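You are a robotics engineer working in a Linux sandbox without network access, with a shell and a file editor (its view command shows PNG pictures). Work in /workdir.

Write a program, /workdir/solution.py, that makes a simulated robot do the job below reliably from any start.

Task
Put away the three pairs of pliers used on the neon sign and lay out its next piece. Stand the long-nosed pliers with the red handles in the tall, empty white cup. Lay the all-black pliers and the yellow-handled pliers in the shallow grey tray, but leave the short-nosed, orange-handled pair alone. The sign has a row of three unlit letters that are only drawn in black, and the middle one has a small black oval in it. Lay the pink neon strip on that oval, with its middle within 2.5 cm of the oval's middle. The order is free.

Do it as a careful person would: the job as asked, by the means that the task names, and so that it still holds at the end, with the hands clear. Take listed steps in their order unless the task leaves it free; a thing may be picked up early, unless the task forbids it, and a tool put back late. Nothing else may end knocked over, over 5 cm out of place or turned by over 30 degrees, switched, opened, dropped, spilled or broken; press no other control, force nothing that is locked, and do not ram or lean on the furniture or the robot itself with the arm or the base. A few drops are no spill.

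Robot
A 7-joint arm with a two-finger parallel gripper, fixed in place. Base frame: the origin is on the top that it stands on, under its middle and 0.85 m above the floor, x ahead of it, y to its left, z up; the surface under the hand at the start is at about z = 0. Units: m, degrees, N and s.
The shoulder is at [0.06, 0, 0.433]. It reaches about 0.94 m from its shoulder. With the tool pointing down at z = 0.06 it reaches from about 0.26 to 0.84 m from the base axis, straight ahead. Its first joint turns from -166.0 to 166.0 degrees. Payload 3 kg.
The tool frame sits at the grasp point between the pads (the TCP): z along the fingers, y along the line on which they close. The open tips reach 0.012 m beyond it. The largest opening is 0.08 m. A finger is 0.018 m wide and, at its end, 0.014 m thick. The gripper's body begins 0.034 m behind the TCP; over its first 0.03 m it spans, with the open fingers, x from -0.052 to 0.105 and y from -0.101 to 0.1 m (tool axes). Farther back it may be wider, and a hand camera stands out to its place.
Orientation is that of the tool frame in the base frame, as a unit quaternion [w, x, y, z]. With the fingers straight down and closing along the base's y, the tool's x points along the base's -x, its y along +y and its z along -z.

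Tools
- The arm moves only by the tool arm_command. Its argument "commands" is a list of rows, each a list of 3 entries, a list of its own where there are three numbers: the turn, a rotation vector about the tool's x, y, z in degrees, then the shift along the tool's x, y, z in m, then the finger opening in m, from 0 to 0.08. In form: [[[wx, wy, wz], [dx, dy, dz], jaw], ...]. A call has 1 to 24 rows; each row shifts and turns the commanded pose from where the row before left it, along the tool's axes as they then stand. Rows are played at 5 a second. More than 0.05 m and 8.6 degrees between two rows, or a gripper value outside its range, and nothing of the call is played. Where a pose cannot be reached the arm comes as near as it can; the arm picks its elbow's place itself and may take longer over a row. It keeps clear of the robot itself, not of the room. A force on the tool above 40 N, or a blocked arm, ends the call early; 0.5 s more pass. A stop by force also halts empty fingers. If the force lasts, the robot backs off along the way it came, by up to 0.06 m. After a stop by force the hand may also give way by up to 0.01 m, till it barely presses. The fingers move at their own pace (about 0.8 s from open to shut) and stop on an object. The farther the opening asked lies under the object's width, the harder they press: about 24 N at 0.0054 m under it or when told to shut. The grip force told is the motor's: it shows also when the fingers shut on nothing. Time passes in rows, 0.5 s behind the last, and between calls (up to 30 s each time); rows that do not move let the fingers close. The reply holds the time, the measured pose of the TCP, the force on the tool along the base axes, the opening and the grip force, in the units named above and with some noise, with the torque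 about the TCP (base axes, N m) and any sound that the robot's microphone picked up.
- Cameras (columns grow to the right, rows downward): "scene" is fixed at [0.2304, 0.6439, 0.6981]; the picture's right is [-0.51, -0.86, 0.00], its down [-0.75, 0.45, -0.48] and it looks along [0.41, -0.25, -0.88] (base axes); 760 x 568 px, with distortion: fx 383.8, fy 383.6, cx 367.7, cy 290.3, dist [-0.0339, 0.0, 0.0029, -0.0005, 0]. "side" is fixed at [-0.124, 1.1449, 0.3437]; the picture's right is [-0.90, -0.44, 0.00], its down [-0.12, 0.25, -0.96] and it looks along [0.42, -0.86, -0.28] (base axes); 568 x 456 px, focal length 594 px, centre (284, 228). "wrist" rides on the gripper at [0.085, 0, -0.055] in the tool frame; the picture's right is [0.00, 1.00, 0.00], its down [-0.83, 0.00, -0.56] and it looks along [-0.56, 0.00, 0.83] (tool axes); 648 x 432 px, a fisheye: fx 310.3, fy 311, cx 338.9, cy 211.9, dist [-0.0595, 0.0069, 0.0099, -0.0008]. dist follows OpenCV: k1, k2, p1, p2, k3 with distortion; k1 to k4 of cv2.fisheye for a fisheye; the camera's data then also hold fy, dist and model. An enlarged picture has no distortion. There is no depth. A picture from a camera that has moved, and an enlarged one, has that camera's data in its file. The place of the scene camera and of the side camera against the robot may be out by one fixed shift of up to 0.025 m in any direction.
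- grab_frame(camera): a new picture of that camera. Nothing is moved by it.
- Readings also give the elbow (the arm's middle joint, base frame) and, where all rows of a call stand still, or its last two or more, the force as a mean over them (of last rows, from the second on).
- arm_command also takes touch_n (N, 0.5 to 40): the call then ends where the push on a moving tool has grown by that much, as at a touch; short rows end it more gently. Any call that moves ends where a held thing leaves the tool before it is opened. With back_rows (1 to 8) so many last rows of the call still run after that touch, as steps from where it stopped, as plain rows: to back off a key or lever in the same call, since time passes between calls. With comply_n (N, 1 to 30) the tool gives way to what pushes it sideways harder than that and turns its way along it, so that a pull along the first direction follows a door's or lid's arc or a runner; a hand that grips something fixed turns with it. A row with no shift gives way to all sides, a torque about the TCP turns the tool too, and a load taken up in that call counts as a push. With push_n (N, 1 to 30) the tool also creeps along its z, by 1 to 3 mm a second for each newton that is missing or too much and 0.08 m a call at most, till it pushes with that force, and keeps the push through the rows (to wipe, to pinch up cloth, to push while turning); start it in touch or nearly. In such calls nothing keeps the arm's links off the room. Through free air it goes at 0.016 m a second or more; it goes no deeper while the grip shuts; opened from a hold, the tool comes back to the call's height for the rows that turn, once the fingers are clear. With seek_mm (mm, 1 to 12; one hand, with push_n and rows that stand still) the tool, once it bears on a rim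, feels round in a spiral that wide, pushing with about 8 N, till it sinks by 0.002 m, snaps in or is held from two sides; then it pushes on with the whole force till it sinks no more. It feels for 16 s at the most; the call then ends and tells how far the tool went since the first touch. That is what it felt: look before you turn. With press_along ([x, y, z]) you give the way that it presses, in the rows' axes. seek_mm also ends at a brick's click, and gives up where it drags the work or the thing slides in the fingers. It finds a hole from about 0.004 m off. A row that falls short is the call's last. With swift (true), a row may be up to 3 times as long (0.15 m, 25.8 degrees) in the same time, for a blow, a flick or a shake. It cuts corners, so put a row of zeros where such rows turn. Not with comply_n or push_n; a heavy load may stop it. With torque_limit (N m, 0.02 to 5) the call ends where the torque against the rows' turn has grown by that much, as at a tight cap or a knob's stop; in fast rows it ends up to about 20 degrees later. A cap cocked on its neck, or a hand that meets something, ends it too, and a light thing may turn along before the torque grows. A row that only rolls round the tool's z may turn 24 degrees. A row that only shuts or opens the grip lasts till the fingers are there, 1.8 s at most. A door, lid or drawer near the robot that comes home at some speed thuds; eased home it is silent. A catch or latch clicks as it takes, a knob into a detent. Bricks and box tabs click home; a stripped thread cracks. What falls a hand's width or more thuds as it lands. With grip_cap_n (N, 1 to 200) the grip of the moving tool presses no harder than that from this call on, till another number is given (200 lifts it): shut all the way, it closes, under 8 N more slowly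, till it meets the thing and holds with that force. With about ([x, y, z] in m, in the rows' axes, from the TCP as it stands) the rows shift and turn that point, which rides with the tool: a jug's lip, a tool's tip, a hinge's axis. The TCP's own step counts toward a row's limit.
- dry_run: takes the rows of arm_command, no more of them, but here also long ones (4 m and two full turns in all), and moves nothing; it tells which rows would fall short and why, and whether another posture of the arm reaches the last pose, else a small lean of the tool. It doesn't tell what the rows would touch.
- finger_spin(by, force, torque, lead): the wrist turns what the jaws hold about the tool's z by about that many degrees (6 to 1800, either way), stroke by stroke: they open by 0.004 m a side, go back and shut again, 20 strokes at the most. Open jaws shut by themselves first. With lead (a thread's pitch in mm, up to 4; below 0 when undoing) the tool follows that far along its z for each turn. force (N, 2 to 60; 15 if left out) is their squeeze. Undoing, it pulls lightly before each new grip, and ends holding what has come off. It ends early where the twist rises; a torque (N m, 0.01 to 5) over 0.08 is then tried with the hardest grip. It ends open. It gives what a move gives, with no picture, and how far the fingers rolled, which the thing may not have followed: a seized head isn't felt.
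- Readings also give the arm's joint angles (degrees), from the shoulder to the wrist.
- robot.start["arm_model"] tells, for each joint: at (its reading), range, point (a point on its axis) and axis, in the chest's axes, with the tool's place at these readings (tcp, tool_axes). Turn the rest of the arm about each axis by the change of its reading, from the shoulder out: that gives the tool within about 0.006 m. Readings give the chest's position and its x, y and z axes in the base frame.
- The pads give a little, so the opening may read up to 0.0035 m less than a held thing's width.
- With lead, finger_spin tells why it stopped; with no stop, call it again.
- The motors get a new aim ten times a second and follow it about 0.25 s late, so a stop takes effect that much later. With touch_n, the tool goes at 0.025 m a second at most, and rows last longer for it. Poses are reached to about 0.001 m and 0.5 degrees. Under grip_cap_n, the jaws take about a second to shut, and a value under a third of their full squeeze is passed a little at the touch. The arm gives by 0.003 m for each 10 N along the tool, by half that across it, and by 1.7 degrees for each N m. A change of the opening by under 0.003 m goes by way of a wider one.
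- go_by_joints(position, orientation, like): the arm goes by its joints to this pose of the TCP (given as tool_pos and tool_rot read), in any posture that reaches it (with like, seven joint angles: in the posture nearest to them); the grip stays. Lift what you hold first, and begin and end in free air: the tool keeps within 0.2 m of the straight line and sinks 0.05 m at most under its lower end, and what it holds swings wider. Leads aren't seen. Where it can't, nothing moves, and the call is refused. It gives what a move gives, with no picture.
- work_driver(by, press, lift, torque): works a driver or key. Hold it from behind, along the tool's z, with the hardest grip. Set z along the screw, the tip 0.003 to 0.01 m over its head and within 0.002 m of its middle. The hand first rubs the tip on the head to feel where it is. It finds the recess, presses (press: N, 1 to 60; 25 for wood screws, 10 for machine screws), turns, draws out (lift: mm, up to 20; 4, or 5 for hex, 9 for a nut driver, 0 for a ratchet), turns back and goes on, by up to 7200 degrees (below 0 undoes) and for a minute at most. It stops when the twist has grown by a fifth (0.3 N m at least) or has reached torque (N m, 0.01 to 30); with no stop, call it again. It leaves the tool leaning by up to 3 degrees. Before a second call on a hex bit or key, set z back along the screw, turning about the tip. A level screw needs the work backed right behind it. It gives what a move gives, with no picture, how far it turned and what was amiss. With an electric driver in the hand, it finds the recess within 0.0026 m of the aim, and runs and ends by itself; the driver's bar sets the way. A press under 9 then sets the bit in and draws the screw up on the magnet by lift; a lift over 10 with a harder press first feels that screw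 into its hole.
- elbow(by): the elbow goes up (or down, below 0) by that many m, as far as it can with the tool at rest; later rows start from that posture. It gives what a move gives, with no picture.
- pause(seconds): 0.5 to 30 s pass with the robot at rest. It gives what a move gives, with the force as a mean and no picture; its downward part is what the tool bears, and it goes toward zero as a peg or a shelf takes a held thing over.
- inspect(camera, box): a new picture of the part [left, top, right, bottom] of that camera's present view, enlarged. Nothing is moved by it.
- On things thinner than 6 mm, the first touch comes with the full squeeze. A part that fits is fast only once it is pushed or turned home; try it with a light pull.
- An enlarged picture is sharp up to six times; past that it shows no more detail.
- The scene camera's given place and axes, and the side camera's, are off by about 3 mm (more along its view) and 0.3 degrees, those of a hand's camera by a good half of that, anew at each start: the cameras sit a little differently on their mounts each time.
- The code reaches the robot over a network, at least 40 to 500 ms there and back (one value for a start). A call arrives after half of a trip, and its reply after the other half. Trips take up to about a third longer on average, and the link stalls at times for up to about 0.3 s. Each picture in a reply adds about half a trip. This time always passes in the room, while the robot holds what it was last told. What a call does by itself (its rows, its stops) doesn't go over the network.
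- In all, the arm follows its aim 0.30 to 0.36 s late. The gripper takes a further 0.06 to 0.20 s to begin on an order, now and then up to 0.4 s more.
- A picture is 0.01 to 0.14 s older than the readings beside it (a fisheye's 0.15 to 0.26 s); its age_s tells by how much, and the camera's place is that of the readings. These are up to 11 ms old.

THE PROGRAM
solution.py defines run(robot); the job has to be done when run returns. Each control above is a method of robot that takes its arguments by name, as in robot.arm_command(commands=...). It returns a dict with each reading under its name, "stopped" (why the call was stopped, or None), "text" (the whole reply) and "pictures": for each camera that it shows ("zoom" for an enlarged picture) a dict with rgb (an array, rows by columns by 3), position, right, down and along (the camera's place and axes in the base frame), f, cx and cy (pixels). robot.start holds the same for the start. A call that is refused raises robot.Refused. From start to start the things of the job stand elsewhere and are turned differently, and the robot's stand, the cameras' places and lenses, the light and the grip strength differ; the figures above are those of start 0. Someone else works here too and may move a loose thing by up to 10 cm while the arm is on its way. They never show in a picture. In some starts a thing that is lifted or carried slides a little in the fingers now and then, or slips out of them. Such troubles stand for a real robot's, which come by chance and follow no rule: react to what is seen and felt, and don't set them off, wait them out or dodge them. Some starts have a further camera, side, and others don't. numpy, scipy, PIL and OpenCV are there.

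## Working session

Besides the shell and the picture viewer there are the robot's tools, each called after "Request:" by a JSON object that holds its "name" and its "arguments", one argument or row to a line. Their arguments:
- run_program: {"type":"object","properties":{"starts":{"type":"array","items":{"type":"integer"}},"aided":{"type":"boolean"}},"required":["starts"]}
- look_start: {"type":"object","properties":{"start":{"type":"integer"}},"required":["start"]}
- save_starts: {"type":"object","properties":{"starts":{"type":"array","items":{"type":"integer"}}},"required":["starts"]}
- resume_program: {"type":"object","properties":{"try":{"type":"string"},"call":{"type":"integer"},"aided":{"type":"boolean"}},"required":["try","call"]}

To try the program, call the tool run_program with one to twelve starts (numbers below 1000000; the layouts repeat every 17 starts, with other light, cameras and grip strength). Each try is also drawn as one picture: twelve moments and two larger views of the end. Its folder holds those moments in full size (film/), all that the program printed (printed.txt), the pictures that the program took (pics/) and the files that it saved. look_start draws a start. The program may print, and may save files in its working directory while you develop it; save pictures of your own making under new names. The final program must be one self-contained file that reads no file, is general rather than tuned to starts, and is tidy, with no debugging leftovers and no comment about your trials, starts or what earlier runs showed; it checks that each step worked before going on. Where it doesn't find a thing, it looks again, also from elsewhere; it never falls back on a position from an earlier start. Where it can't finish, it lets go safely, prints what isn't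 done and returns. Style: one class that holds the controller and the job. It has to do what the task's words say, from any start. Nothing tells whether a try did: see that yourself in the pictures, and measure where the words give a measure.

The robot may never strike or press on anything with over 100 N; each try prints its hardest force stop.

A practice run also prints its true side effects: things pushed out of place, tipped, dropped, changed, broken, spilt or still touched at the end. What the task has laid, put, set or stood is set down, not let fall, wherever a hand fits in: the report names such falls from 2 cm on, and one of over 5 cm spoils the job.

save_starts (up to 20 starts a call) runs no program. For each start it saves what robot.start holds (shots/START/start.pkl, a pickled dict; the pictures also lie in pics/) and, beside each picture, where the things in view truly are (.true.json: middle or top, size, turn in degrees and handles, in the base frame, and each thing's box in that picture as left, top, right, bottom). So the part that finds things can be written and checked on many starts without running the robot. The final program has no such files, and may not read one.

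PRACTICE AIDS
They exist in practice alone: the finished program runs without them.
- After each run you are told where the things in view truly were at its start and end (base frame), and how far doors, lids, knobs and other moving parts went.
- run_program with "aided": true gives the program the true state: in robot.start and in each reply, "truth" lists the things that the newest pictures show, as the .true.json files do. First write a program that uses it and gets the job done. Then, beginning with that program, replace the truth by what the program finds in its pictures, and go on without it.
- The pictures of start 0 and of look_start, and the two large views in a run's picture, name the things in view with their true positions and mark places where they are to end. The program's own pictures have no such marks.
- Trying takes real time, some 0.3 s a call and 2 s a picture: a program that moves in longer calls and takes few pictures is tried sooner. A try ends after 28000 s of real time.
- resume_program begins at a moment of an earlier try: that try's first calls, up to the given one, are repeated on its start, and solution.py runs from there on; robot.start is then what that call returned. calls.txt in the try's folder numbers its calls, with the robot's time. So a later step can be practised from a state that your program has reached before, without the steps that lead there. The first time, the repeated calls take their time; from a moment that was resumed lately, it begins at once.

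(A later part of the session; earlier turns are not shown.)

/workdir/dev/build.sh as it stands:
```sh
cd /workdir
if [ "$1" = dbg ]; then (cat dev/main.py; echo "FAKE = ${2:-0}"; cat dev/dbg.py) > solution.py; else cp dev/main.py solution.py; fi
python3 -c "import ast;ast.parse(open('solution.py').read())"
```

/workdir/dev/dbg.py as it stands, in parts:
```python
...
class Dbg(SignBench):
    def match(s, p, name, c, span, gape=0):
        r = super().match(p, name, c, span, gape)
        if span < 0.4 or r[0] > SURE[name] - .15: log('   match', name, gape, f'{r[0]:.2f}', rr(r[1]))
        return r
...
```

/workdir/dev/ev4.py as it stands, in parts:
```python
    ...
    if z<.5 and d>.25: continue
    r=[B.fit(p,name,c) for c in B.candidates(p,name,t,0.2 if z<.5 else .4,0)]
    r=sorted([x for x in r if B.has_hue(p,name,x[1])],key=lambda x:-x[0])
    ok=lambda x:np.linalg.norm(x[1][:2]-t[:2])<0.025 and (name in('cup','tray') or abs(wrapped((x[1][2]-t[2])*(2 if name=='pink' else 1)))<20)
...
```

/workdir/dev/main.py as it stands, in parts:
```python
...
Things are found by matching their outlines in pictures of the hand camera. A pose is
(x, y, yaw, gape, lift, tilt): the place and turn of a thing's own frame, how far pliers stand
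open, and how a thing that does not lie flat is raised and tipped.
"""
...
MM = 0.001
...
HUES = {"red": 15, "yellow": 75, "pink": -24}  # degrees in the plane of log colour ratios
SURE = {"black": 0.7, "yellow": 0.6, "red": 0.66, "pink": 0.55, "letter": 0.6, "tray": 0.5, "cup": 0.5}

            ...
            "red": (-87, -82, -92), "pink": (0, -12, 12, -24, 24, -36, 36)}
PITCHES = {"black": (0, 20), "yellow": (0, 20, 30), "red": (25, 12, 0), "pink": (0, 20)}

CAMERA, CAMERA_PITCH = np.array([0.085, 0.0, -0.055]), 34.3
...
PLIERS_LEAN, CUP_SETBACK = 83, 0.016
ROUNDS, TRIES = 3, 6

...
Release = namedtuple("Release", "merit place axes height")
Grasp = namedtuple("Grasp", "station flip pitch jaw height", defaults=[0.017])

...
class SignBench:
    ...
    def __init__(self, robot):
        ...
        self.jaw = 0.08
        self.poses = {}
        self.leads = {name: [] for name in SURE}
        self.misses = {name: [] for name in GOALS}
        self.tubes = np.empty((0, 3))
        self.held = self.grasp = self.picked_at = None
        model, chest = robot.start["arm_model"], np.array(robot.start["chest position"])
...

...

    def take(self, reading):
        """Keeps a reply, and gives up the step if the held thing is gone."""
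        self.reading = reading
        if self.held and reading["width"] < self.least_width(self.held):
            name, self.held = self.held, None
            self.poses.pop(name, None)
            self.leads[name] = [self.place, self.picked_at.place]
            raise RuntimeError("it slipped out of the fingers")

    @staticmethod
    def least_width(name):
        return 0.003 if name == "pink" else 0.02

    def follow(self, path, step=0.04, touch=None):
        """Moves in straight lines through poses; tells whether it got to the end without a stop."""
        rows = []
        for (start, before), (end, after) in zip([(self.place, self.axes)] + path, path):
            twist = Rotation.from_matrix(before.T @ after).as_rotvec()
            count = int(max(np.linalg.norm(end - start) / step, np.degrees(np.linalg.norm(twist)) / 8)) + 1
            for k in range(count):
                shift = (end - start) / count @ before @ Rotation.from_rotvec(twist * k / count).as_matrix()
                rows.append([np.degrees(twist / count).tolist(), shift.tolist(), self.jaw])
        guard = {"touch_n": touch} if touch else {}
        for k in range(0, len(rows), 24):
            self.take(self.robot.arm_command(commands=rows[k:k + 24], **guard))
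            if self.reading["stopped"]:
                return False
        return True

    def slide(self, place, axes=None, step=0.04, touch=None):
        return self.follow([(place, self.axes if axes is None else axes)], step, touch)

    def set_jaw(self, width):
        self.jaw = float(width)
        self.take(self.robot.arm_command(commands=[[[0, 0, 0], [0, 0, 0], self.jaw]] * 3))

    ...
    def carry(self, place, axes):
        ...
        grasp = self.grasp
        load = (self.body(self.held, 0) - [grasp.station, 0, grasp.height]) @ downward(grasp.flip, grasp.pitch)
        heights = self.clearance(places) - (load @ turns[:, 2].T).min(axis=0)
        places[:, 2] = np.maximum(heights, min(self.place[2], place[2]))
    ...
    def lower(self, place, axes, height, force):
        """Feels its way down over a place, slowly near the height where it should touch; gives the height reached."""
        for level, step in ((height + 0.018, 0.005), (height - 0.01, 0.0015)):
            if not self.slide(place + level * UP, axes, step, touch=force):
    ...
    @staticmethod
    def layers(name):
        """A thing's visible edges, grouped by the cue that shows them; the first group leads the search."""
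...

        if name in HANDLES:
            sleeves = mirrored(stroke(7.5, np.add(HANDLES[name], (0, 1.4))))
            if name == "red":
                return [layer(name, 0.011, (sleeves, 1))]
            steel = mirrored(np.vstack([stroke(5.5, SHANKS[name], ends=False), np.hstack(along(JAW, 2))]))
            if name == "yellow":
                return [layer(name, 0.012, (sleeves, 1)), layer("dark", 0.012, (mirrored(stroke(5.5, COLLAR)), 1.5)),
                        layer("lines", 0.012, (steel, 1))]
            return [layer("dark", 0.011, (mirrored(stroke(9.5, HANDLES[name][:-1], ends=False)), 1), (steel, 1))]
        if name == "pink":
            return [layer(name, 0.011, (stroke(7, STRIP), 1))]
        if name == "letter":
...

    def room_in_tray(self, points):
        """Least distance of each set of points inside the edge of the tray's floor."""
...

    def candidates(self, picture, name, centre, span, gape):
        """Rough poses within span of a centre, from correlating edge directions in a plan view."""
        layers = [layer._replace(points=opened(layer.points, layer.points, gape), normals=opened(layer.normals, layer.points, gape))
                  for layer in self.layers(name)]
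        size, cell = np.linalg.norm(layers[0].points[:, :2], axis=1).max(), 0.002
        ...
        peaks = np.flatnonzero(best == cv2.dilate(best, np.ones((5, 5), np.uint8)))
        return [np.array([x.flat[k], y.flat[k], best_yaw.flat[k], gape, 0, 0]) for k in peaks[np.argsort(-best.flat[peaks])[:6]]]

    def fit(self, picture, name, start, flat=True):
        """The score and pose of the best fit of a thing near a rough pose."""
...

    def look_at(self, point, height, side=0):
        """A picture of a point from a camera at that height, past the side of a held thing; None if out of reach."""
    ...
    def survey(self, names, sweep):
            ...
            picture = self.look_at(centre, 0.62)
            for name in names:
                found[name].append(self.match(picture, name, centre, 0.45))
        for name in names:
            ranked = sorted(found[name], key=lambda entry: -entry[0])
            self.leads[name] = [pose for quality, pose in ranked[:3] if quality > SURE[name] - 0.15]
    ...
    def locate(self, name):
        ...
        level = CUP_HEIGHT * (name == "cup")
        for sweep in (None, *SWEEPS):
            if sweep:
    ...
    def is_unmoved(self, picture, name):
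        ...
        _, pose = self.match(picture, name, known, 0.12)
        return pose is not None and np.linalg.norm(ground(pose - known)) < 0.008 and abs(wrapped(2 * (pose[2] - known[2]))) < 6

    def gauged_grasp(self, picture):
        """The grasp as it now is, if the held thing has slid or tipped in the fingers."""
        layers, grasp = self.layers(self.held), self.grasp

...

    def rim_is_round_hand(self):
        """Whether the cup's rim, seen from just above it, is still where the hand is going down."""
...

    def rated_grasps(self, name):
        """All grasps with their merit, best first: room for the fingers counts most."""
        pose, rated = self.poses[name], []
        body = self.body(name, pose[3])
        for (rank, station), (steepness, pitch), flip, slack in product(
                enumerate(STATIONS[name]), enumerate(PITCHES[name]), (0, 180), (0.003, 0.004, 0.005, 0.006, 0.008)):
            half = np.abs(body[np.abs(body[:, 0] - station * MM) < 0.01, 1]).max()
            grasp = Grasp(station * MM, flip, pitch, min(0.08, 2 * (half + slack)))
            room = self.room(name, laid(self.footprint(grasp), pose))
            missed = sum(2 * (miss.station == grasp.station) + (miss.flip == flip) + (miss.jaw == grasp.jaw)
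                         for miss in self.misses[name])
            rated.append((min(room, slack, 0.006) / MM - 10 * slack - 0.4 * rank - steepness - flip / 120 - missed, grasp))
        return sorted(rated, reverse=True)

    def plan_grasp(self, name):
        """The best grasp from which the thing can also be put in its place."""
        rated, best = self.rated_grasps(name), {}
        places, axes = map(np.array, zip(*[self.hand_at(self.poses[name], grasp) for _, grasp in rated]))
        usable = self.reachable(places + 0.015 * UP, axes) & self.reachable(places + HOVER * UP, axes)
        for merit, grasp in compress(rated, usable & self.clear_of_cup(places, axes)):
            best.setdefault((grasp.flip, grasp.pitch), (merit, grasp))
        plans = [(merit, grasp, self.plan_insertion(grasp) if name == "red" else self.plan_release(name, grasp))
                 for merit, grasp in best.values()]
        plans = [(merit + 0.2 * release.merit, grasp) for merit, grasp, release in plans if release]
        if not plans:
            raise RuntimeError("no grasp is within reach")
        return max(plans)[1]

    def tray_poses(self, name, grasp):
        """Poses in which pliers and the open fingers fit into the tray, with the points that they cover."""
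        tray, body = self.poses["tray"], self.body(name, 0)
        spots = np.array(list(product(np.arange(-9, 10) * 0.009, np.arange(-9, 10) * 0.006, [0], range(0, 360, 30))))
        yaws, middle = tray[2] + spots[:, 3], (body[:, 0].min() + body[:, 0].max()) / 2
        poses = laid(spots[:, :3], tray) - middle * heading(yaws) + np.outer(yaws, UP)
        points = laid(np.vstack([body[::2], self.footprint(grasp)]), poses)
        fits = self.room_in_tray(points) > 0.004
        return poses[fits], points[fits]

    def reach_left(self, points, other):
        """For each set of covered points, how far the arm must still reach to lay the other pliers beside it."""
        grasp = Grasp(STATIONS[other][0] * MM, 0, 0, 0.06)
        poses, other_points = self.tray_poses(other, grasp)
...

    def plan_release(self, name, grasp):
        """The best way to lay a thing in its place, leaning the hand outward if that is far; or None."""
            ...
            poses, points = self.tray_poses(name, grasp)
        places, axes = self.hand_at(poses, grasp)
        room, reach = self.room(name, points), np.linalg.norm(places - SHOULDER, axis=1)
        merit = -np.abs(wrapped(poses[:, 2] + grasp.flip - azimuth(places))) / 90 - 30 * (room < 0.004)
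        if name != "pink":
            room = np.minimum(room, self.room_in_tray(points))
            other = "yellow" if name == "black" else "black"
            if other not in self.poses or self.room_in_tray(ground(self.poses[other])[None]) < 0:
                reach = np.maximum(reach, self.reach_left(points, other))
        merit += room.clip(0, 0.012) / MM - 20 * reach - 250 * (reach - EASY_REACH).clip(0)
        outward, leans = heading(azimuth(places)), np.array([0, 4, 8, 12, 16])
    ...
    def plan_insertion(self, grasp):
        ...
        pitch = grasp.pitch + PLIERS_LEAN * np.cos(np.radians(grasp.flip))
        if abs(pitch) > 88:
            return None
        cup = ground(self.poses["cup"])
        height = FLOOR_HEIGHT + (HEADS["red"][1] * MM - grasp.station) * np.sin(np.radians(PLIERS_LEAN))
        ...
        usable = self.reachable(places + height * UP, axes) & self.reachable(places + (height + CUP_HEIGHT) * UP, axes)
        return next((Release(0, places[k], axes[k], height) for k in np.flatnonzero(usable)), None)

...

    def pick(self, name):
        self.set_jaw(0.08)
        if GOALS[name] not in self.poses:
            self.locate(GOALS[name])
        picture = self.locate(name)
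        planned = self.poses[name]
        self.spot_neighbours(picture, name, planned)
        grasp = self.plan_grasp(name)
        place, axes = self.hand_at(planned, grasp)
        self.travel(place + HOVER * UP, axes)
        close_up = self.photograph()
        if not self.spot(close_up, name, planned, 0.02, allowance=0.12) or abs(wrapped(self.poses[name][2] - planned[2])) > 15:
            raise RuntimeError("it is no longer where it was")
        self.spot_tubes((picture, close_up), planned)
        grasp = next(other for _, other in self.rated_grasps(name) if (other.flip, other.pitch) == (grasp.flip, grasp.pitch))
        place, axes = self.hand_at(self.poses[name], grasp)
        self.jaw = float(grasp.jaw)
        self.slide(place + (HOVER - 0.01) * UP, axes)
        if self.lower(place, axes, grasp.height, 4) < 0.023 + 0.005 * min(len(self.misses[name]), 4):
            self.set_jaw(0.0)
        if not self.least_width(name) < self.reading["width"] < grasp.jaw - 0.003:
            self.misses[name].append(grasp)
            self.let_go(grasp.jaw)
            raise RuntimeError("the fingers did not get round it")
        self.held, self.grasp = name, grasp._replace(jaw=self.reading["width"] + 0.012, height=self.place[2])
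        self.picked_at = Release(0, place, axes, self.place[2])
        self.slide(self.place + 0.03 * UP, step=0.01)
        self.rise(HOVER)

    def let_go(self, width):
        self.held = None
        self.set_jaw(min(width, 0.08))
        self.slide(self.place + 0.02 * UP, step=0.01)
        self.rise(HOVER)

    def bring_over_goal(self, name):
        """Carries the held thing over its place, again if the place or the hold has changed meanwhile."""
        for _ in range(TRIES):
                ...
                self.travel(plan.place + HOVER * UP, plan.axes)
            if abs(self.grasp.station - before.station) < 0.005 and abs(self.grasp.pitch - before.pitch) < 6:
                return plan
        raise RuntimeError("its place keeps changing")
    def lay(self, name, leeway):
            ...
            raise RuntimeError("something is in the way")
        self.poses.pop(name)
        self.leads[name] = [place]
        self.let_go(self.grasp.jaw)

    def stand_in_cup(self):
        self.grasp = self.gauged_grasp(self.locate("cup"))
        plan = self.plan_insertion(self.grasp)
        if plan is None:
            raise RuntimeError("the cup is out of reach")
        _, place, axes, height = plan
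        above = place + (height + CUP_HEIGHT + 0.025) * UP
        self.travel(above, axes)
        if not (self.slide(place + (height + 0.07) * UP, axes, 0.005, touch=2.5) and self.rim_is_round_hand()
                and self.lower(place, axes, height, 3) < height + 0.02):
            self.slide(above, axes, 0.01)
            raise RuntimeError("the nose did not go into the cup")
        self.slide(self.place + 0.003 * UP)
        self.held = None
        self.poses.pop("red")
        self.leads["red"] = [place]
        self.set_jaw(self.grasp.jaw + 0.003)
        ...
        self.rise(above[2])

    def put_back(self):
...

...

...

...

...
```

View /workdir/dev/a.png

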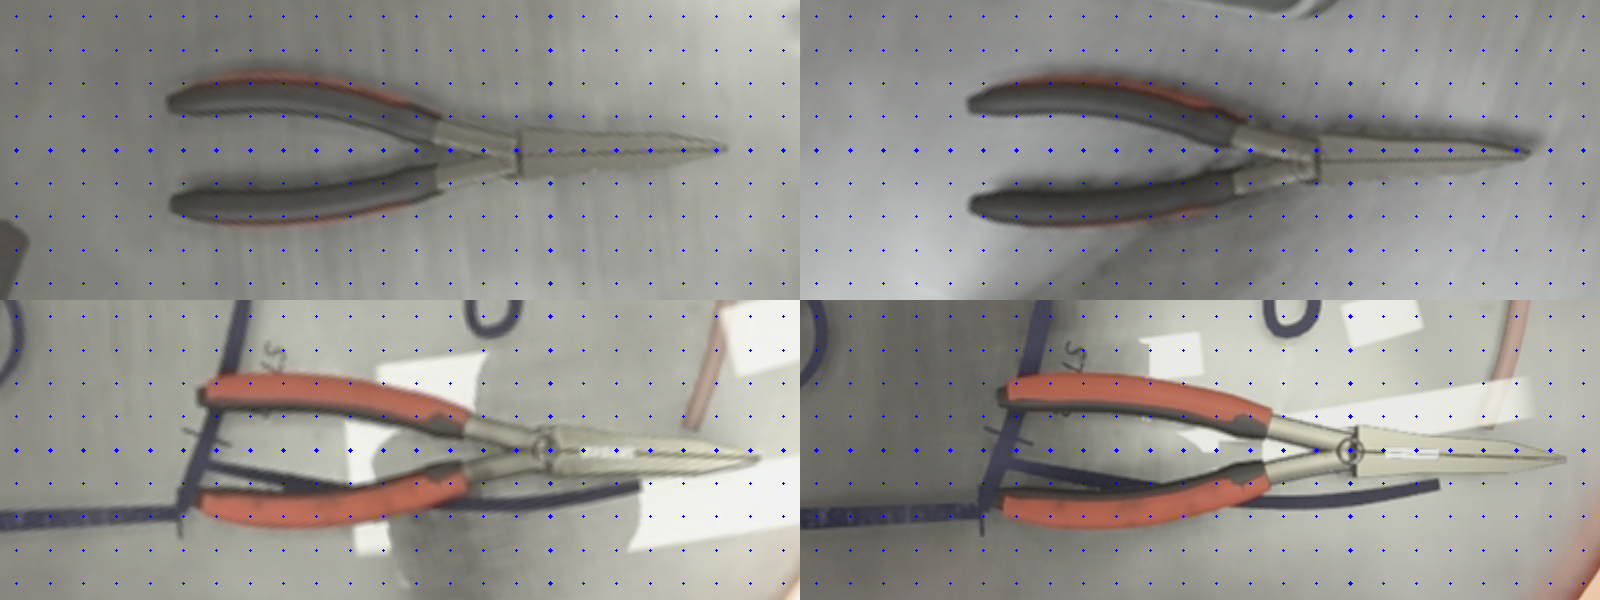

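```bash
cd /workdir && cp dev/main.py dev/main_011.py && python3 - <<'EOF'
s=open('dev/main.py').read()
def rep(a,b):
    global s
    assert s.count(a)>=1,a
    s=s.replace(a,b)
def cut(start,end,new):
    global s
    i=s.index(start); j=s.index(end,i)
    s=s[:i]+new+s[j:]
rep('''(x, y, yaw, gape, lift, tilt): the place and turn of a thing's own frame, how far pliers stand
open, and how a thing that does not lie flat is raised and tipped.''',
'''(x, y, yaw, gape, upturned): the place and turn of a thing's own frame, how far pliers stand
open, and whether they show their black underside.''')
rep('"black": 0.7, "yellow": 0.6,','"black": 0.7, "yellow": 0.6,')
rep('''PITCHES = {"black": (0, 20), "yellow": (0, 20, 30), "red": (25, 12, 0), "pink": (0, 20)}
''','''PITCHES = {"black": (0, 20, -15), "yellow": (0, 20, 30, -15), "red": (25, 12, 0, -15), "pink": (0, 20)}
# Makeshifts for pliers that lie badly: the station, and the side of the one handle to grip or 0 for all.
MAKESHIFTS = {"black": [(8, 0), (-92, 1), (-92, -1), (-105, 1), (-105, -1)], "yellow": [(10, 0), (-58, 1), (-58, -1)],
              "red": [(-38, 0), (-52, 0), (-66, 0), (8, 0), (-80, 1), (-80, -1)], "pink": []}
''')
rep('Grasp = namedtuple("Grasp", "station flip pitch jaw height", defaults=[0.017])',
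    'Grasp = namedtuple("Grasp", "station offset flip pitch width jaw height upturned", defaults=[0.017, False])')
rep('''        self.poses = {}
''','''        self.poses, self.homes = {}, {}
''')
rep('self.held = self.grasp = self.picked_at = None','self.held = self.grasp = None')
cut('    def take(self','    def follow(','''    def take(self, reading):
        """Keeps a reply, and gives up the step if the held thing is gone."""
        before, self.reading = self.place, reading
        if self.held and reading["width"] < 0.003:
            name, self.held = self.held, None
            back = ground(before - self.place)
            self.leads[name] = [self.place + back * min(0.5, 0.08 / (np.linalg.norm(back) + MM)), self.poses.pop(name)]
            raise RuntimeError("it slipped out of the fingers")

''')
rep('''        load = (self.body(self.held, 0) - [grasp.station, 0, grasp.height]) @ downward(grasp.flip, grasp.pitch)
''','''        load = (self.body(self.held, 0) - [grasp.station, grasp.offset, grasp.height]) @ downward(grasp.flip, grasp.pitch)
''')
rep('(height - 0.01, 0.0015)','(0.007, 0.0015)')

rep('def layers(name):','def layers(name, upturned=False):')
cut('        if name in HANDLES:\n            sleeves','        if name == "pink":\n            return [layer','''        if name in HANDLES:
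            sleeves = layer(name, 0.0115, (mirrored(stroke(7.5, np.add(HANDLES[name], (0, 1.4)))), 1))
            if upturned:
                sleeves = layer("dark", 0.009, (mirrored(stroke(10, HANDLES[name])), 1))
            if name == "red":
                return [sleeves]
            steel = mirrored(np.vstack([stroke(5.5, SHANKS[name], ends=False), np.hstack(along(JAW, 2))]))
            if name == "yellow":
                return [sleeves, layer("dark", 0.012, (mirrored(stroke(5.5, COLLAR)), 1.5)), layer("lines", 0.012, (steel, 1))]
            return [layer("dark", 0.011, (mirrored(stroke(9.5, HANDLES[name][:-1], ends=False)), 1), (steel, 1))]
''')
cut('    @staticmethod\n    def footprint','    def room_in_tray','''    @staticmethod
    def footprint(grasp):
        """Points under and between the open fingers, in the gripped thing's frame."""
        lean = -np.cos(np.radians(grasp.flip)) * np.sin(np.radians(grasp.pitch)) * 0.003
        x, y = np.meshgrid(np.linspace(-0.009, 0.009, 4) + lean, np.linspace(-1, 1, 16) * (grasp.jaw / 2 + 0.014))
        return np.c_[x.ravel() + grasp.station, y.ravel() + grasp.offset, np.zeros(x.size)]

    @staticmethod
    def hand_at(poses, grasp):
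        """The tool's place on the ground and its axes when it grips a thing at these poses."""
        yaw = poses[..., 2]
        return laid(np.array([[grasp.station, grasp.offset, 0]]), poses)[..., 0, :], downward(yaw + grasp.flip, grasp.pitch)

    def outlines(self, name):
        """Points round the loose things other than this one."""
        return np.vstack([laid(self.body(other, pose[3]), pose) for other, pose in self.poses.items()
                          if other in GOALS and other != name] + [UP])

    def obstacles(self, name):
        """A search tree of what lies in this thing's way: the other loose things, the sign's tubes and the tray's wall."""
        points = [self.outlines(name), self.tubes]
        for x, y in (np.add(TRAY_RIM, 2), TRAY_FLOOR) if "tray" in self.poses else ():
            points.append(laid(along([(x, y), (-x, y), (-x, -y), (x, -y), (x, y)])[0], self.poses["tray"]))
        return cKDTree(np.vstack(points))

''')
rep('def candidates(self, picture, name, centre, span, gape):','def candidates(self, picture, name, centre, span, gape, upturned):')
rep('for layer in self.layers(name)]','for layer in self.layers(name, upturned)]')
rep('gape, 0, 0])','gape, upturned])')
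cut('    def fit(self','    def look_at(','''    def fit(self, picture, name, start):
        """The score and pose of the best fit of a thing near a rough pose; no score if its colour is wrong."""
        layers = self.layers(name, start[4])
        middle = layers[0].points[:, 0].mean()

        def changed(changes):
            poses = start + changes
            poses[..., :3] -= middle * (heading(poses[..., 2]) - heading(start[2]))
            poses[..., 3] = poses[..., 3].clip(0)
            return poses

        def score(changes):
            poses = changed(changes)
            return self.agreement(picture, layers, turn("z", poses[:, 2]), ground(poses), poses[:, 3])

        steps = np.array([0.0015, 0.0015, 1.2 * (name != "cup"), 1.5 * (name in HANDLES), 0])
        quality, change = self.climb(score, np.zeros(5), steps)
        return quality * (name not in GOALS or self.has_colour(picture, name, layers[0], changed(change))), changed(change)

    def has_colour(self, picture, name, layer, pose):
        """Whether the outline at this pose is filled with the thing's colour, and if black, is not another pair's."""
        inside, outside = (laid(opened(layer.points + depth * layer.normals, layer.points, pose[3]), pose)[None]
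                           for depth in (0.003, -0.003))
        if layer.cue != "dark":
            return np.mean(np.abs(wrapped(self.sample(picture, "hue", inside) - HUES[name])) < 16) > 0.5
        background = np.median(np.nan_to_num(self.sample(picture, "dark", outside)))
        apart = np.median(cKDTree(self.outlines(name)).query(ground(inside))[0])
        return apart > 0.004 and np.mean(self.sample(picture, "dark", inside) > background + 0.28) > 0.75

    def match(self, picture, name, centre, span, gape=0, upturned=False):
        """The score and pose of the likeliest place of a thing within span of a centre."""
        found = [self.fit(picture, name, rough) for rough in self.candidates(picture, name, centre, span, gape, upturned)]
        return max(found, key=lambda entry: entry[0])

    def spot(self, picture, name, centre, span):
        """Notes a thing's pose if the picture shows it within span of a centre."""
        best = (0, None)
        for gape, upturned in product((0, 8, 16, 24, 32) if name in HANDLES else (0,), range(1 + (name in ("red", "yellow")))):
            best = max(best, self.match(picture, name, centre, span, gape, upturned), key=lambda entry: entry[0])
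            if best[0] > SURE[name] + 0.08:
                break
        if best[0] < SURE[name]:
            return False
        self.poses[name], self.leads[name] = best[1], [best[1]]
        return True

    def spot_again(self, picture, name):
        """Refines a thing's pose from a close picture; tells whether it is still there."""
        known = self.poses[name]
        starts = [known] + self.candidates(picture, name, known, 0.02, known[3], known[4])
        found = [self.fit(picture, name, start) for start in starts if abs(wrapped(start[2] - known[2])) < 12]
        quality, pose = max(found, key=lambda entry: entry[0])
        if quality > SURE[name] - 0.12:
            self.poses[name] = pose
        return quality > SURE[name] - 0.12

    def spot_neighbours(self, picture, name, centre):
        for other in ("tray", *GOALS):
            if other not in (name, self.held) and other in self.poses:
                if np.linalg.norm(ground(self.poses[other]) - ground(centre)) < 0.25:
                    self.spot(picture, other, self.poses[other], 0.12)

''')
rep('''            for name in names:
                found[name].append(self.match(picture, name, centre, 0.45))
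''','''            for name in names:
                may_be_upturned = name in ("red", "yellow") and name in self.homes
                found[name] += [self.match(picture, name, centre, 0.45, 0, upturned) for upturned in range(1 + may_be_upturned)]
''')
rep('for sweep in (None, *SWEEPS):','for sweep in (None,) if self.held else (None, *SWEEPS):')
rep('return pose is not None and np.linalg.norm(ground(pose - known))','return np.linalg.norm(ground(pose - known))')
rep('layers, grasp = self.layers(self.held), self.grasp','layers, grasp = self.layers(self.held, self.grasp.upturned), self.grasp')
rep('[grasp.station, 0, grasp.height]','[grasp.station, grasp.offset, grasp.height]')

cut('    def rated_grasps(','    def tray_poses(','''    def rated_grasps(self, name):
        """All grasps with their merit, best first: room for the fingers counts most."""
        pose, rated = self.poses[name], []
        obstacles, bodies = self.obstacles(name), (self.body(name, pose[3]), self.body(name, 0))
        holds = [(station, 0, 0.4 * rank) for rank, station in enumerate(STATIONS[name])]
        for station, side, drawback in holds + [(station, side, 4.5) for station, side in MAKESHIFTS[name]]:
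            across, shut = (body[(np.abs(body[:, 0] - station * MM) < 0.01) & (body[:, 1] * side >= 0), 1] for body in bodies)
            slacks = (0.003, 0.004, 0.005) if side else (0.003, 0.004, 0.005, 0.006, 0.008)
            for (steepness, pitch), flip, slack in product(enumerate(PITCHES[name]), (0, 180), slacks):
                grasp = Grasp(station * MM, (across.min() + across.max()) / 2, flip, pitch, np.ptp(shut), np.ptp(across) + 2 * slack)
                room = obstacles.query(laid(self.footprint(grasp), pose))[0].min()
                missed = sum(2 * (abs(miss.station - grasp.station) + abs(miss.offset - grasp.offset) < 0.005)
                             + (miss.flip == flip) + (abs(miss.jaw - grasp.jaw) < MM) for miss in self.misses[name])
                merit = min(room, slack, 0.006) / MM - 4 * (room < 0.0025) - 10 * slack - drawback - steepness - flip / 120 - missed
                if grasp.jaw <= 0.08 and not (side and pose[3] > 12):
                    rated.append((merit, grasp))
        return sorted(rated, reverse=True)

    def plan_grasp(self, name):
        """The best grasp from which the thing can also be put in its place."""
        rated, best = self.rated_grasps(name), {}
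        places, axes = map(np.array, zip(*[self.hand_at(self.poses[name], grasp) for _, grasp in rated]))
        usable = self.reachable(places + 0.015 * UP, axes) & self.reachable(places + HOVER * UP, axes)
        for merit, grasp in compress(rated, usable & self.clear_of_cup(places, axes)):
            best.setdefault((grasp.flip, grasp.pitch, self.suits_cup(name, grasp)), (merit, grasp))
        plans = []
        for merit, grasp in best.values():
            if plans and merit < max(plans)[0] - 4:
                break
            release = self.plan_insertion(grasp) if self.suits_cup(name, grasp) else self.plan_release(name, grasp)
            if release:
                plans.append((merit + 0.2 * release.merit, grasp))
        if not plans:
            raise LookupError("no grasp is within reach")
        return max(plans)[1]

    @staticmethod
    def suits_cup(name, grasp):
        """Whether pliers held like this can be turned nose down and reach the cup's floor."""
        pitch = grasp.pitch + PLIERS_LEAN * np.cos(np.radians(grasp.flip))
        return name == "red" and grasp.station < -0.068 and abs(grasp.offset) < 0.005 and abs(pitch) < 92

''')
rep('grasp = Grasp(STATIONS[other][0] * MM, 0, 0, 0.06)','grasp = Grasp(STATIONS[other][0] * MM, 0, 0, 0, 0.045, 0.06)')
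rep('points = laid(np.vstack([body[::2], self.footprint(grasp)]), poses)','points = laid(np.vstack([body, self.footprint(grasp)])[::2], poses)')
cut('    def plan_release(','        places, axes = self.hand_at(poses, grasp)\n        room','''    def plan_release(self, name, grasp, at_home=False):
        """The best way to lay a thing in its place or where it first lay, leaning the hand if that is far; or None."""
        in_tray = GOALS[name] == "tray" and not at_home
        if in_tray:
            poses, points = self.tray_poses(name, grasp)
        else:
            poses = self.homes[name][None]
            if name == "pink" and not at_home:
                poses = self.poses["letter"] + np.outer(np.arange(0, 360, 30), np.eye(5)[2])
            points = laid(np.vstack([self.body(name, 0), self.footprint(grasp)]), poses)
''')
rep('room, reach = self.room(name, points), np.linalg','room, reach = self.obstacles(name).query(points)[0].min(axis=1), np.linalg')
rep('''        if name != "pink":
            room = np.minimum(room, self.room_in_tray(points))
''','''        if in_tray:
''')
rep('''        if abs(pitch) > 88:
            return None
''','')
rep('merit += room.clip(0, 0.012) / MM - 20 * reach','merit += room.clip(0, 0.012) / MM - 20 * (reach - 0.6)')
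rep('return next((Release(0, places[k], axes[k], height)','return next((Release(25, places[k], axes[k], height)')

cut('    def pick(self','    def let_go(','''    def pick(self, name):
        self.set_jaw(0.08)
        if GOALS[name] not in self.poses or name == "red":
            picture = self.locate(GOALS[name])
            if name == "red" and name in self.homes and self.is_done(name, picture):
                return
        picture = self.locate(name)
        self.homes.setdefault(name, self.poses[name])
        self.spot_neighbours(picture, name, self.poses[name])
        for _ in range(2):
            grasp = self.plan_grasp(name)
            place, axes = self.hand_at(self.poses[name], grasp)
            self.travel(place + HOVER * UP, axes)
            close_up = self.photograph()
            if not self.spot_again(close_up, name):
                self.misses[name].append(grasp._replace(station=1))
                raise RuntimeError("it is no longer where it was")
            self.spot_tubes((picture, close_up), place)
            grasp = self.plan_grasp(name)
            if self.hand_at(self.poses[name], grasp)[1][:, 1] @ axes[:, 1] > 0:
                break
        place, axes = self.hand_at(self.poses[name], grasp)
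        self.jaw = float(grasp.jaw)
        self.travel(place + HOVER * UP, axes)
        if self.lower(place, axes, grasp.height, 4) < 0.023 + 0.005 * min(len(self.misses[name]), 8):
            self.set_jaw(0.0)
        width = self.reading["width"]
        if not max(0.003, grasp.width - 0.014) < width < min(grasp.width + 0.005, grasp.jaw - 0.003):
            self.misses[name].append(grasp)
            self.let_go(grasp.jaw)
            raise RuntimeError("the fingers did not get round it")
        self.held = name
        self.grasp = grasp._replace(jaw=width + 0.012, height=self.place[2], upturned=self.poses[name][4])
        self.slide(self.place + 0.03 * UP, step=0.01)
        self.misses[name] = []

''')
rep('''        self.jaw = float(grasp.jaw)
        self.travel(place + HOVER * UP, axes)
''','''        self.jaw = float(grasp.jaw)
        if not self.slide(place + HOVER * UP, axes):
            raise RuntimeError("the arm was stopped on its way")
''')
rep('''            if self.hand_at(self.poses[name], grasp)[1][:, 1] @ axes[:, 1] > 0:
                break
''','''            if self.hand_at(self.poses[name], grasp)[1][:, 1] @ axes[:, 1] > 0:
                break
        else:
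            raise RuntimeError("no grasp is sure")
''')
cut('    def stand_in_cup(','        self.slide(self.place + 0.003 * UP)\n        self.held','''    def stand_in_cup(self):
        """Brings the held pliers nose down into the cup, watching that its rim is round them, and lets go."""
        for _ in range(2):
            plan = self.plan_insertion(self.grasp)
            if plan is None:
                raise LookupError("the cup is out of reach")
            _, place, axes, height = plan
            above = place + (height + CUP_HEIGHT + 0.025) * UP
            self.travel(above, axes)
            before, self.grasp = self.grasp, self.gauged_grasp(self.photograph())
            if self.is_same_hold(before):
                break
        if not (self.slide(place + (height + 0.07) * UP, axes, 0.005, touch=2.5) and self.rim_is_round_hand()
                and self.lower(place, axes, height, 3) < height + 0.02):
            self.slide(above, axes, 0.01)
            self.locate("cup")
            raise RuntimeError("the nose did not go into the cup")
''')
rep('''            if abs(self.grasp.station - before.station) < 0.005 and abs(self.grasp.pitch - before.pitch) < 6:
''','''            if self.is_same_hold(before):
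''')
rep('''    def rim_is_round_hand(self):''','''    def is_same_hold(self, before):
        return abs(self.grasp.station - before.station) < 0.006 and abs(self.grasp.pitch - before.pitch) < 6

    def rim_is_round_hand(self):''')
cut('    def put_back(self','    def is_done','''    def put_back(self):
        """Sets the held thing down where it first lay or, failing that, right under the hand."""
        name = self.held
        plan = self.plan_release(name, self.grasp, at_home=True)
        if plan:
            with suppress(self.robot.Refused):
                self.travel(plan.place + HOVER * UP, plan.axes)
        self.set_down(self.lower(ground(self.place), self.axes, self.grasp.height, 3))

''')
rep('''        self.set_down(self.lower(ground(self.place), self.axes, self.grasp.height, 3))
''','''        self.lower(ground(self.place), self.axes, self.grasp.height, 3)
        self.release()
''')
rep('''        self.poses.pop(name)
        self.leads[name] = [place]
        self.let_go(self.grasp.jaw)
''','''        self.release()
''')
rep('''    def bring_over_goal(''','''    def release(self):
        self.leads[self.held] = [self.place]
        self.poses.pop(self.held)
        self.let_go(self.grasp.jaw)

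    def bring_over_goal(''')
cut('    def see_to(self','    def undone','''    def put_away(self, name, attempt):
        """One go at a step, from wherever the last one left off; tells whether the thing is now in its place."""
        if not self.held:
            self.pick(name)
        if not self.held:
            return True
        if self.suits_cup(name, self.grasp):
            self.stand_in_cup()
        elif name == "red":
            self.put_back()
            return False
        else:
            self.lay(name, leeway=0.004 * attempt)
        self.set_jaw(0.08)
        return self.is_done(name, self.locate(GOALS[name]))

    def see_to(self, name):
        for attempt in range(TRIES):
            try:
                if self.put_away(name, attempt):
                    return
            except (RuntimeError, self.robot.Refused) as trouble:
                print(f"{STEPS[name]}: {trouble}")
            except LookupError as trouble:
                print(f"{STEPS[name]}: {trouble}")
                break
        if self.held:
            with suppress(RuntimeError, self.robot.Refused):
                self.put_back()

''')
rep('''        self.survey(list(SURE), SWEEPS[0])
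''','''        with suppress(RuntimeError, self.robot.Refused):
            self.survey(list(SURE), SWEEPS[0])
''')
rep('ROUNDS, TRIES = 3, 6','ROUNDS, TRIES = 3, 8')
open('dev/main.py','w').write(s)
EOF
grep -n "self.room(\|picked_at\|least_width\|has_hue\|allowance" dev/main.py; python3 -m pyflakes dev/main.py 2>/dev/null; sed -n '/# -* planning/,$p' dev/main.py | sed -n '55,105p'
```

```text
    def reach_left(self, points, other):
        """For each set of covered points, how far the arm must still reach to lay the other pliers beside it."""
        grasp = Grasp(STATIONS[other][0] * MM, 0, 0, 0, 0.045, 0.06)
        poses, other_points = self.tray_poses(other, grasp)

        def cells(covered):
            columns, rows = np.moveaxis(np.int32((covered[..., :2] - self.poses["tray"][:2]) / 0.01 + 20), -1, 0)
            marks = np.zeros((len(covered), 40, 40), np.float32)
            for right, up in product((0, 1), (0, 1)):
                marks[np.arange(len(covered))[:, None], rows + up, columns + right] = 1
            return marks.reshape(len(covered), -1)

        reaches = np.linalg.norm(self.hand_at(poses, grasp)[0] - SHOULDER, axis=1)
        return np.where(cells(points) @ cells(other_points).T > 0, 1, reaches).min(axis=1)

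    def plan_release(self, name, grasp, at_home=False):
        """The best way to lay a thing in its place or where it first lay, leaning the hand if that is far; or None."""
        in_tray = GOALS[name] == "tray" and not at_home
        if in_tray:
            poses, points = self.tray_poses(name, grasp)
        else:
            poses = self.homes[name][None]
            if name == "pink" and not at_home:
                poses = self.poses["letter"] + np.outer(np.arange(0, 360, 30), np.eye(5)[2])
            points = laid(np.vstack([self.body(name, 0), self.footprint(grasp)]), poses)
        places, axes = self.hand_at(poses, grasp)
        room, reach = self.obstacles(name).query(points)[0].min(axis=1), np.linalg.norm(places - SHOULDER, axis=1)
        merit = -np.abs(wrapped(poses[:, 2] + grasp.flip - azimuth(places))) / 90 - 30 * (room < 0.004)
        if in_tray:
            other = "yellow" if name == "black" else "black"
            if other not in self.poses or self.room_in_tray(ground(self.poses[other])[None]) < 0:
                reach = np.maximum(reach, self.reach_left(points, other))
        merit += room.clip(0, 0.012) / MM - 20 * (reach - 0.6) - 250 * (reach - EASY_REACH).clip(0)
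        outward, leans = heading(azimuth(places)), np.array([0, 4, 8, 12, 16])
        lifts = np.outer(((places[:, None] - points) @ outward[..., None]).max(axis=(1, 2)), np.sin(np.radians(leans)))
        merits = merit[:, None] - 0.4 * lifts / MM
        options = np.argwhere(lifts < 0.016)
        options = options[np.argsort(-merits[tuple(options.T)])]
        for start in range(0, len(options), 200):
            k, lean = options[start:start + 200].T
            leaning = Rotation.from_rotvec(leans[lean, None] * np.cross(outward[k], UP), degrees=True).as_matrix() @ axes[k]
            heights = grasp.height + lifts[k, lean]
            usable = self.reachable(places[k] + np.outer(heights, UP), leaning) & self.clear_of_cup(places[k], leaning)
            for n in np.flatnonzero(usable):
                return Release(merits[k[n], lean[n]], places[k[n]], leaning[n], heights[n])
        return None

    def plan_insertion(self, grasp):
        """The best way to bring the held pliers nose down onto the floor of the cup, or None."""
        pitch = grasp.pitch + PLIERS_LEAN * np.cos(np.radians(grasp.flip))
        cup = ground(self.poses["cup"])
```

```bash
cd /workdir && python3 - <<'EOF'
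s=open('dev/main.py').read()
def rep(a,b):
    global s
    assert s.count(a)>=1,a
    s=s.replace(a,b)
rep('Release(25, places[k]','Release(16, places[k]')
rep('''                merit = min(room, slack, 0.006) / MM - 4 * (room < 0.0025) - 10 * slack - drawback - steepness - flip / 120 - missed
''','''                detour = 6 * (name == "red" and not self.suits_cup(name, grasp))
                merit = min(room, slack, 0.006) / MM - 5 * (room < 0.0025) - 10 * slack
                merit -= max(drawback, detour) + steepness + flip / 120 + missed
''')
rep('''            if name == "red" and name in self.homes and self.is_done(name, picture):''','''            if name == "red" and self.is_done(name, picture):''')
rep('''        waiting = list(GOALS)
        for _ in range(ROUNDS):''','''        self.homes, waiting = dict(self.poses), list(GOALS)
        for _ in range(ROUNDS):''')
open('dev/main.py','w').write(s)
d=open('dev/dbg.py').read()
d=d.replace("""    def match(s, p, name, c, span, gape=0):
        r = super().match(p, name, c, span, gape)
""","""    def spot_again(s, p, name):
        r = super().spot_again(p, name); log('   match', name, 0, f'{s.q[-1] if r else 0:.2f}', rr(s.poses[name])); return r
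    def match(s, p, name, c, span, gape=0, up=False):
        r = super().match(p, name, c, span, gape, up)
""")
d=d.replace("def run(robot):","if FORCE:\n    for k in ('black', 'yellow'): STATIONS[k] = STATIONS[k][:1]\n    _rg = SignBench.rated_grasps\n    def rg(s, name):\n        r = _rg(s, name)\n        if name == 'pink' or (name == 'red' and getattr(s, 'moved', 0) > 1): return r\n        s.moved = getattr(s, 'moved', 0) + (name == 'red')\n        return [x for x in r if (abs(x[1].offset) > .005 if FORCE == 1 else x[1].station > 0)]\n    SignBench.rated_grasps = rg\ndef run(robot):")
open('dev/dbg.py','w').write(d)
EOF
sed -i 's/echo "FAKE = ${2:-0}"/echo "FAKE, FORCE = ${2:-0}, ${3:-0}"/' dev/build.sh
cd dev && cat > t2.py <<'EOF'
from ev2 import *
import time
def get(run,c):
    f,T,n,w=[s for s in shots(run) if s[2]==c][0]; return B.with_cues(load(f)),T
for run,c,name,ctr in (('011_start2',236,'red',(.28,.54)),('011_start1',309,'red',(.25,.55)),('011_start1',300,'red',(.25,.55)),('011_start1',105,'black',(.454,.024)),('011_start1',90,'black',(.492,-.432)),('011_start1',170,'black',(.383,-.159)),('011_start1',64,'black',(.38,.576)),('011_start3',51,'black',(.4,.538)),('010_start5',53,'black',(.644,-.082)),('010_start5',222,'black',(.644,-.082)),('010_start5',222,'red',(.644,-.082)),('010_start5',53,'yellow',(.644,-.082)),('009_start5',39,'black',(.77,-.15)),('011_start3',132,'yellow',(.43,.53))):
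    p,T=get(run,c);B.poses={};t=time.time()
    r=[(round(q,2),np.round(pose,3).tolist()) for q,pose in sorted([B.match(p,name,ctr,0.2,g,u) for g in (0,8,16) for u in range(1+(name!='black'))],key=lambda e:-e[0])[:1]]
    print(run,c,name,r,np.round(T[name],3),round(time.time()-t,1))
EOF
OMP_NUM_THREADS=1 python3 t2.py; sed -i 's/for c in B.candidates(p,name,t,0.2 if z<.5 else .4,0)\]/for c in B.candidates(p,name,t,0.2 if z<.5 else .4,0,0)]/; s/sorted(\[x for x in r if B.has_hue(p,name,x\[1\])\],/sorted(r,/' ev4.py;  OMP_NUM_THREADS=1 python3 ev4.py black 010_start5,010_start0,009_start11,009_start5
```

```text
011_start2 236 red [(np.float64(0.88), [0.271, 0.518, 262.918, 0.0, 1.0])] [ 2.86e-01  5.19e-01 -9.16e+01  5.00e-03  1.80e+02] 2.0
011_start1 309 red [(np.float64(0.94), [0.247, 0.555, 287.207, 0.0, 1.0])] [ 2.62e-01  5.63e-01 -6.76e+01  5.00e-03  1.80e+02] 2.0
011_start1 300 red [(np.float64(0.97), [0.246, 0.557, 287.6, 0.0, 1.0])] [ 2.62e-01  5.63e-01 -6.76e+01  5.00e-03  1.80e+02] 2.0
011_start1 105 black [(np.float64(0.7), [0.446, 0.003, 259.836, 6.622, 0.0])] [ 3.810e-01  5.670e-01 -1.698e+02  2.700e-02  9.000e+01] 1.3
011_start1 90 black [(np.float64(0.0), [0.49, -0.433, 191.028, 0.0, 0.0])] [ 3.810e-01  5.670e-01 -1.698e+02  2.700e-02  9.000e+01] 1.3
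011_start1 170 black [(np.float64(0.0), [0.383, -0.16, 39.034, 0.291, 0.0])] [ 3.810e-01  5.670e-01 -1.698e+02  2.700e-02  9.000e+01] 1.3
011_start1 64 black [(np.float64(0.82), [0.38, 0.576, 188.972, 1.814, 0.0])] [ 3.810e-01  5.750e-01 -1.728e+02  2.000e-02  3.700e+01] 1.3
011_start3 51 black [(np.float64(0.96), [0.4, 0.537, 191.407, 0.371, 0.0])] [ 4.000e-01  5.340e-01 -1.678e+02  1.000e-02  1.600e+01] 1.3
010_start5 53 black [(np.float64(0.85), [0.645, -0.083, 48.895, 3.397, 0.0])] [ 6.43e-01 -8.20e-02  5.12e+01  9.00e-03  0.00e+00] 1.3
010_start5 222 black [(np.float64(0.79), [0.643, -0.082, 49.293, 3.185, 0.0])] [ 6.43e-01 -8.20e-02  5.12e+01  9.00e-03  0.00e+00] 1.3
010_start5 222 red [(np.float64(0.76), [0.647, -0.077, 50.288, 1.408, 1.0])] [  0.357   0.38  -49.6     0.083  66.   ] 2.0
010_start5 53 yellow [(np.float64(0.7), [0.622, -0.108, 49.658, 6.391, 1.0])] [ 3.60e-01 -4.32e-01  6.58e+01  9.00e-03  0.00e+00] 3.4
009_start5 39 black [(np.float64(0.79), [0.783, -0.148, 5.272, 4.872, 0.0])] [ 0.774 -0.139 11.2    0.039 23.   ] 1.2
011_start3 132 yellow [(np.float64(0.78), [0.428, 0.534, 191.608, 1.407, 0.0])] [ 4.260e-01  5.320e-01 -1.692e+02  1.700e-02  1.900e+01] 3.3
black 0 82/55(-3,-1) 85/0(1,-0) 74/0(-3,4) 82/54(-3,-2) 84/0(-8,2) 82/0(-3,-1) 80/0(-4,-1) 0/57(-3,5) 81/0(-3,-1)
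black 0.25 89/0(3,-0) 77/61(2,-0) 84/54(1,1) 85/57(1,0) 91/59(2,1) 93/61(2,1) 93/61(2,1) 71/64(3,3) 79/0(-0,1) 89/0(2,0) 90/0(-1,-1) 87/0(-1,-1) 87/54(-4,-1) 73/0(-2,0) 89/0(3,-0) 0/67(0,0)T 79/46(8,-5)T 0/46(0,0)T 0/0(22,-1)T 0/0(18,-8)T
black 0.5 94/0 90/73 84/0 94/67 0/0 90/0 84/0 93/0 89/0 90/0 93/0 94/0 89/72 0/0T 0/0T 0/0T
```

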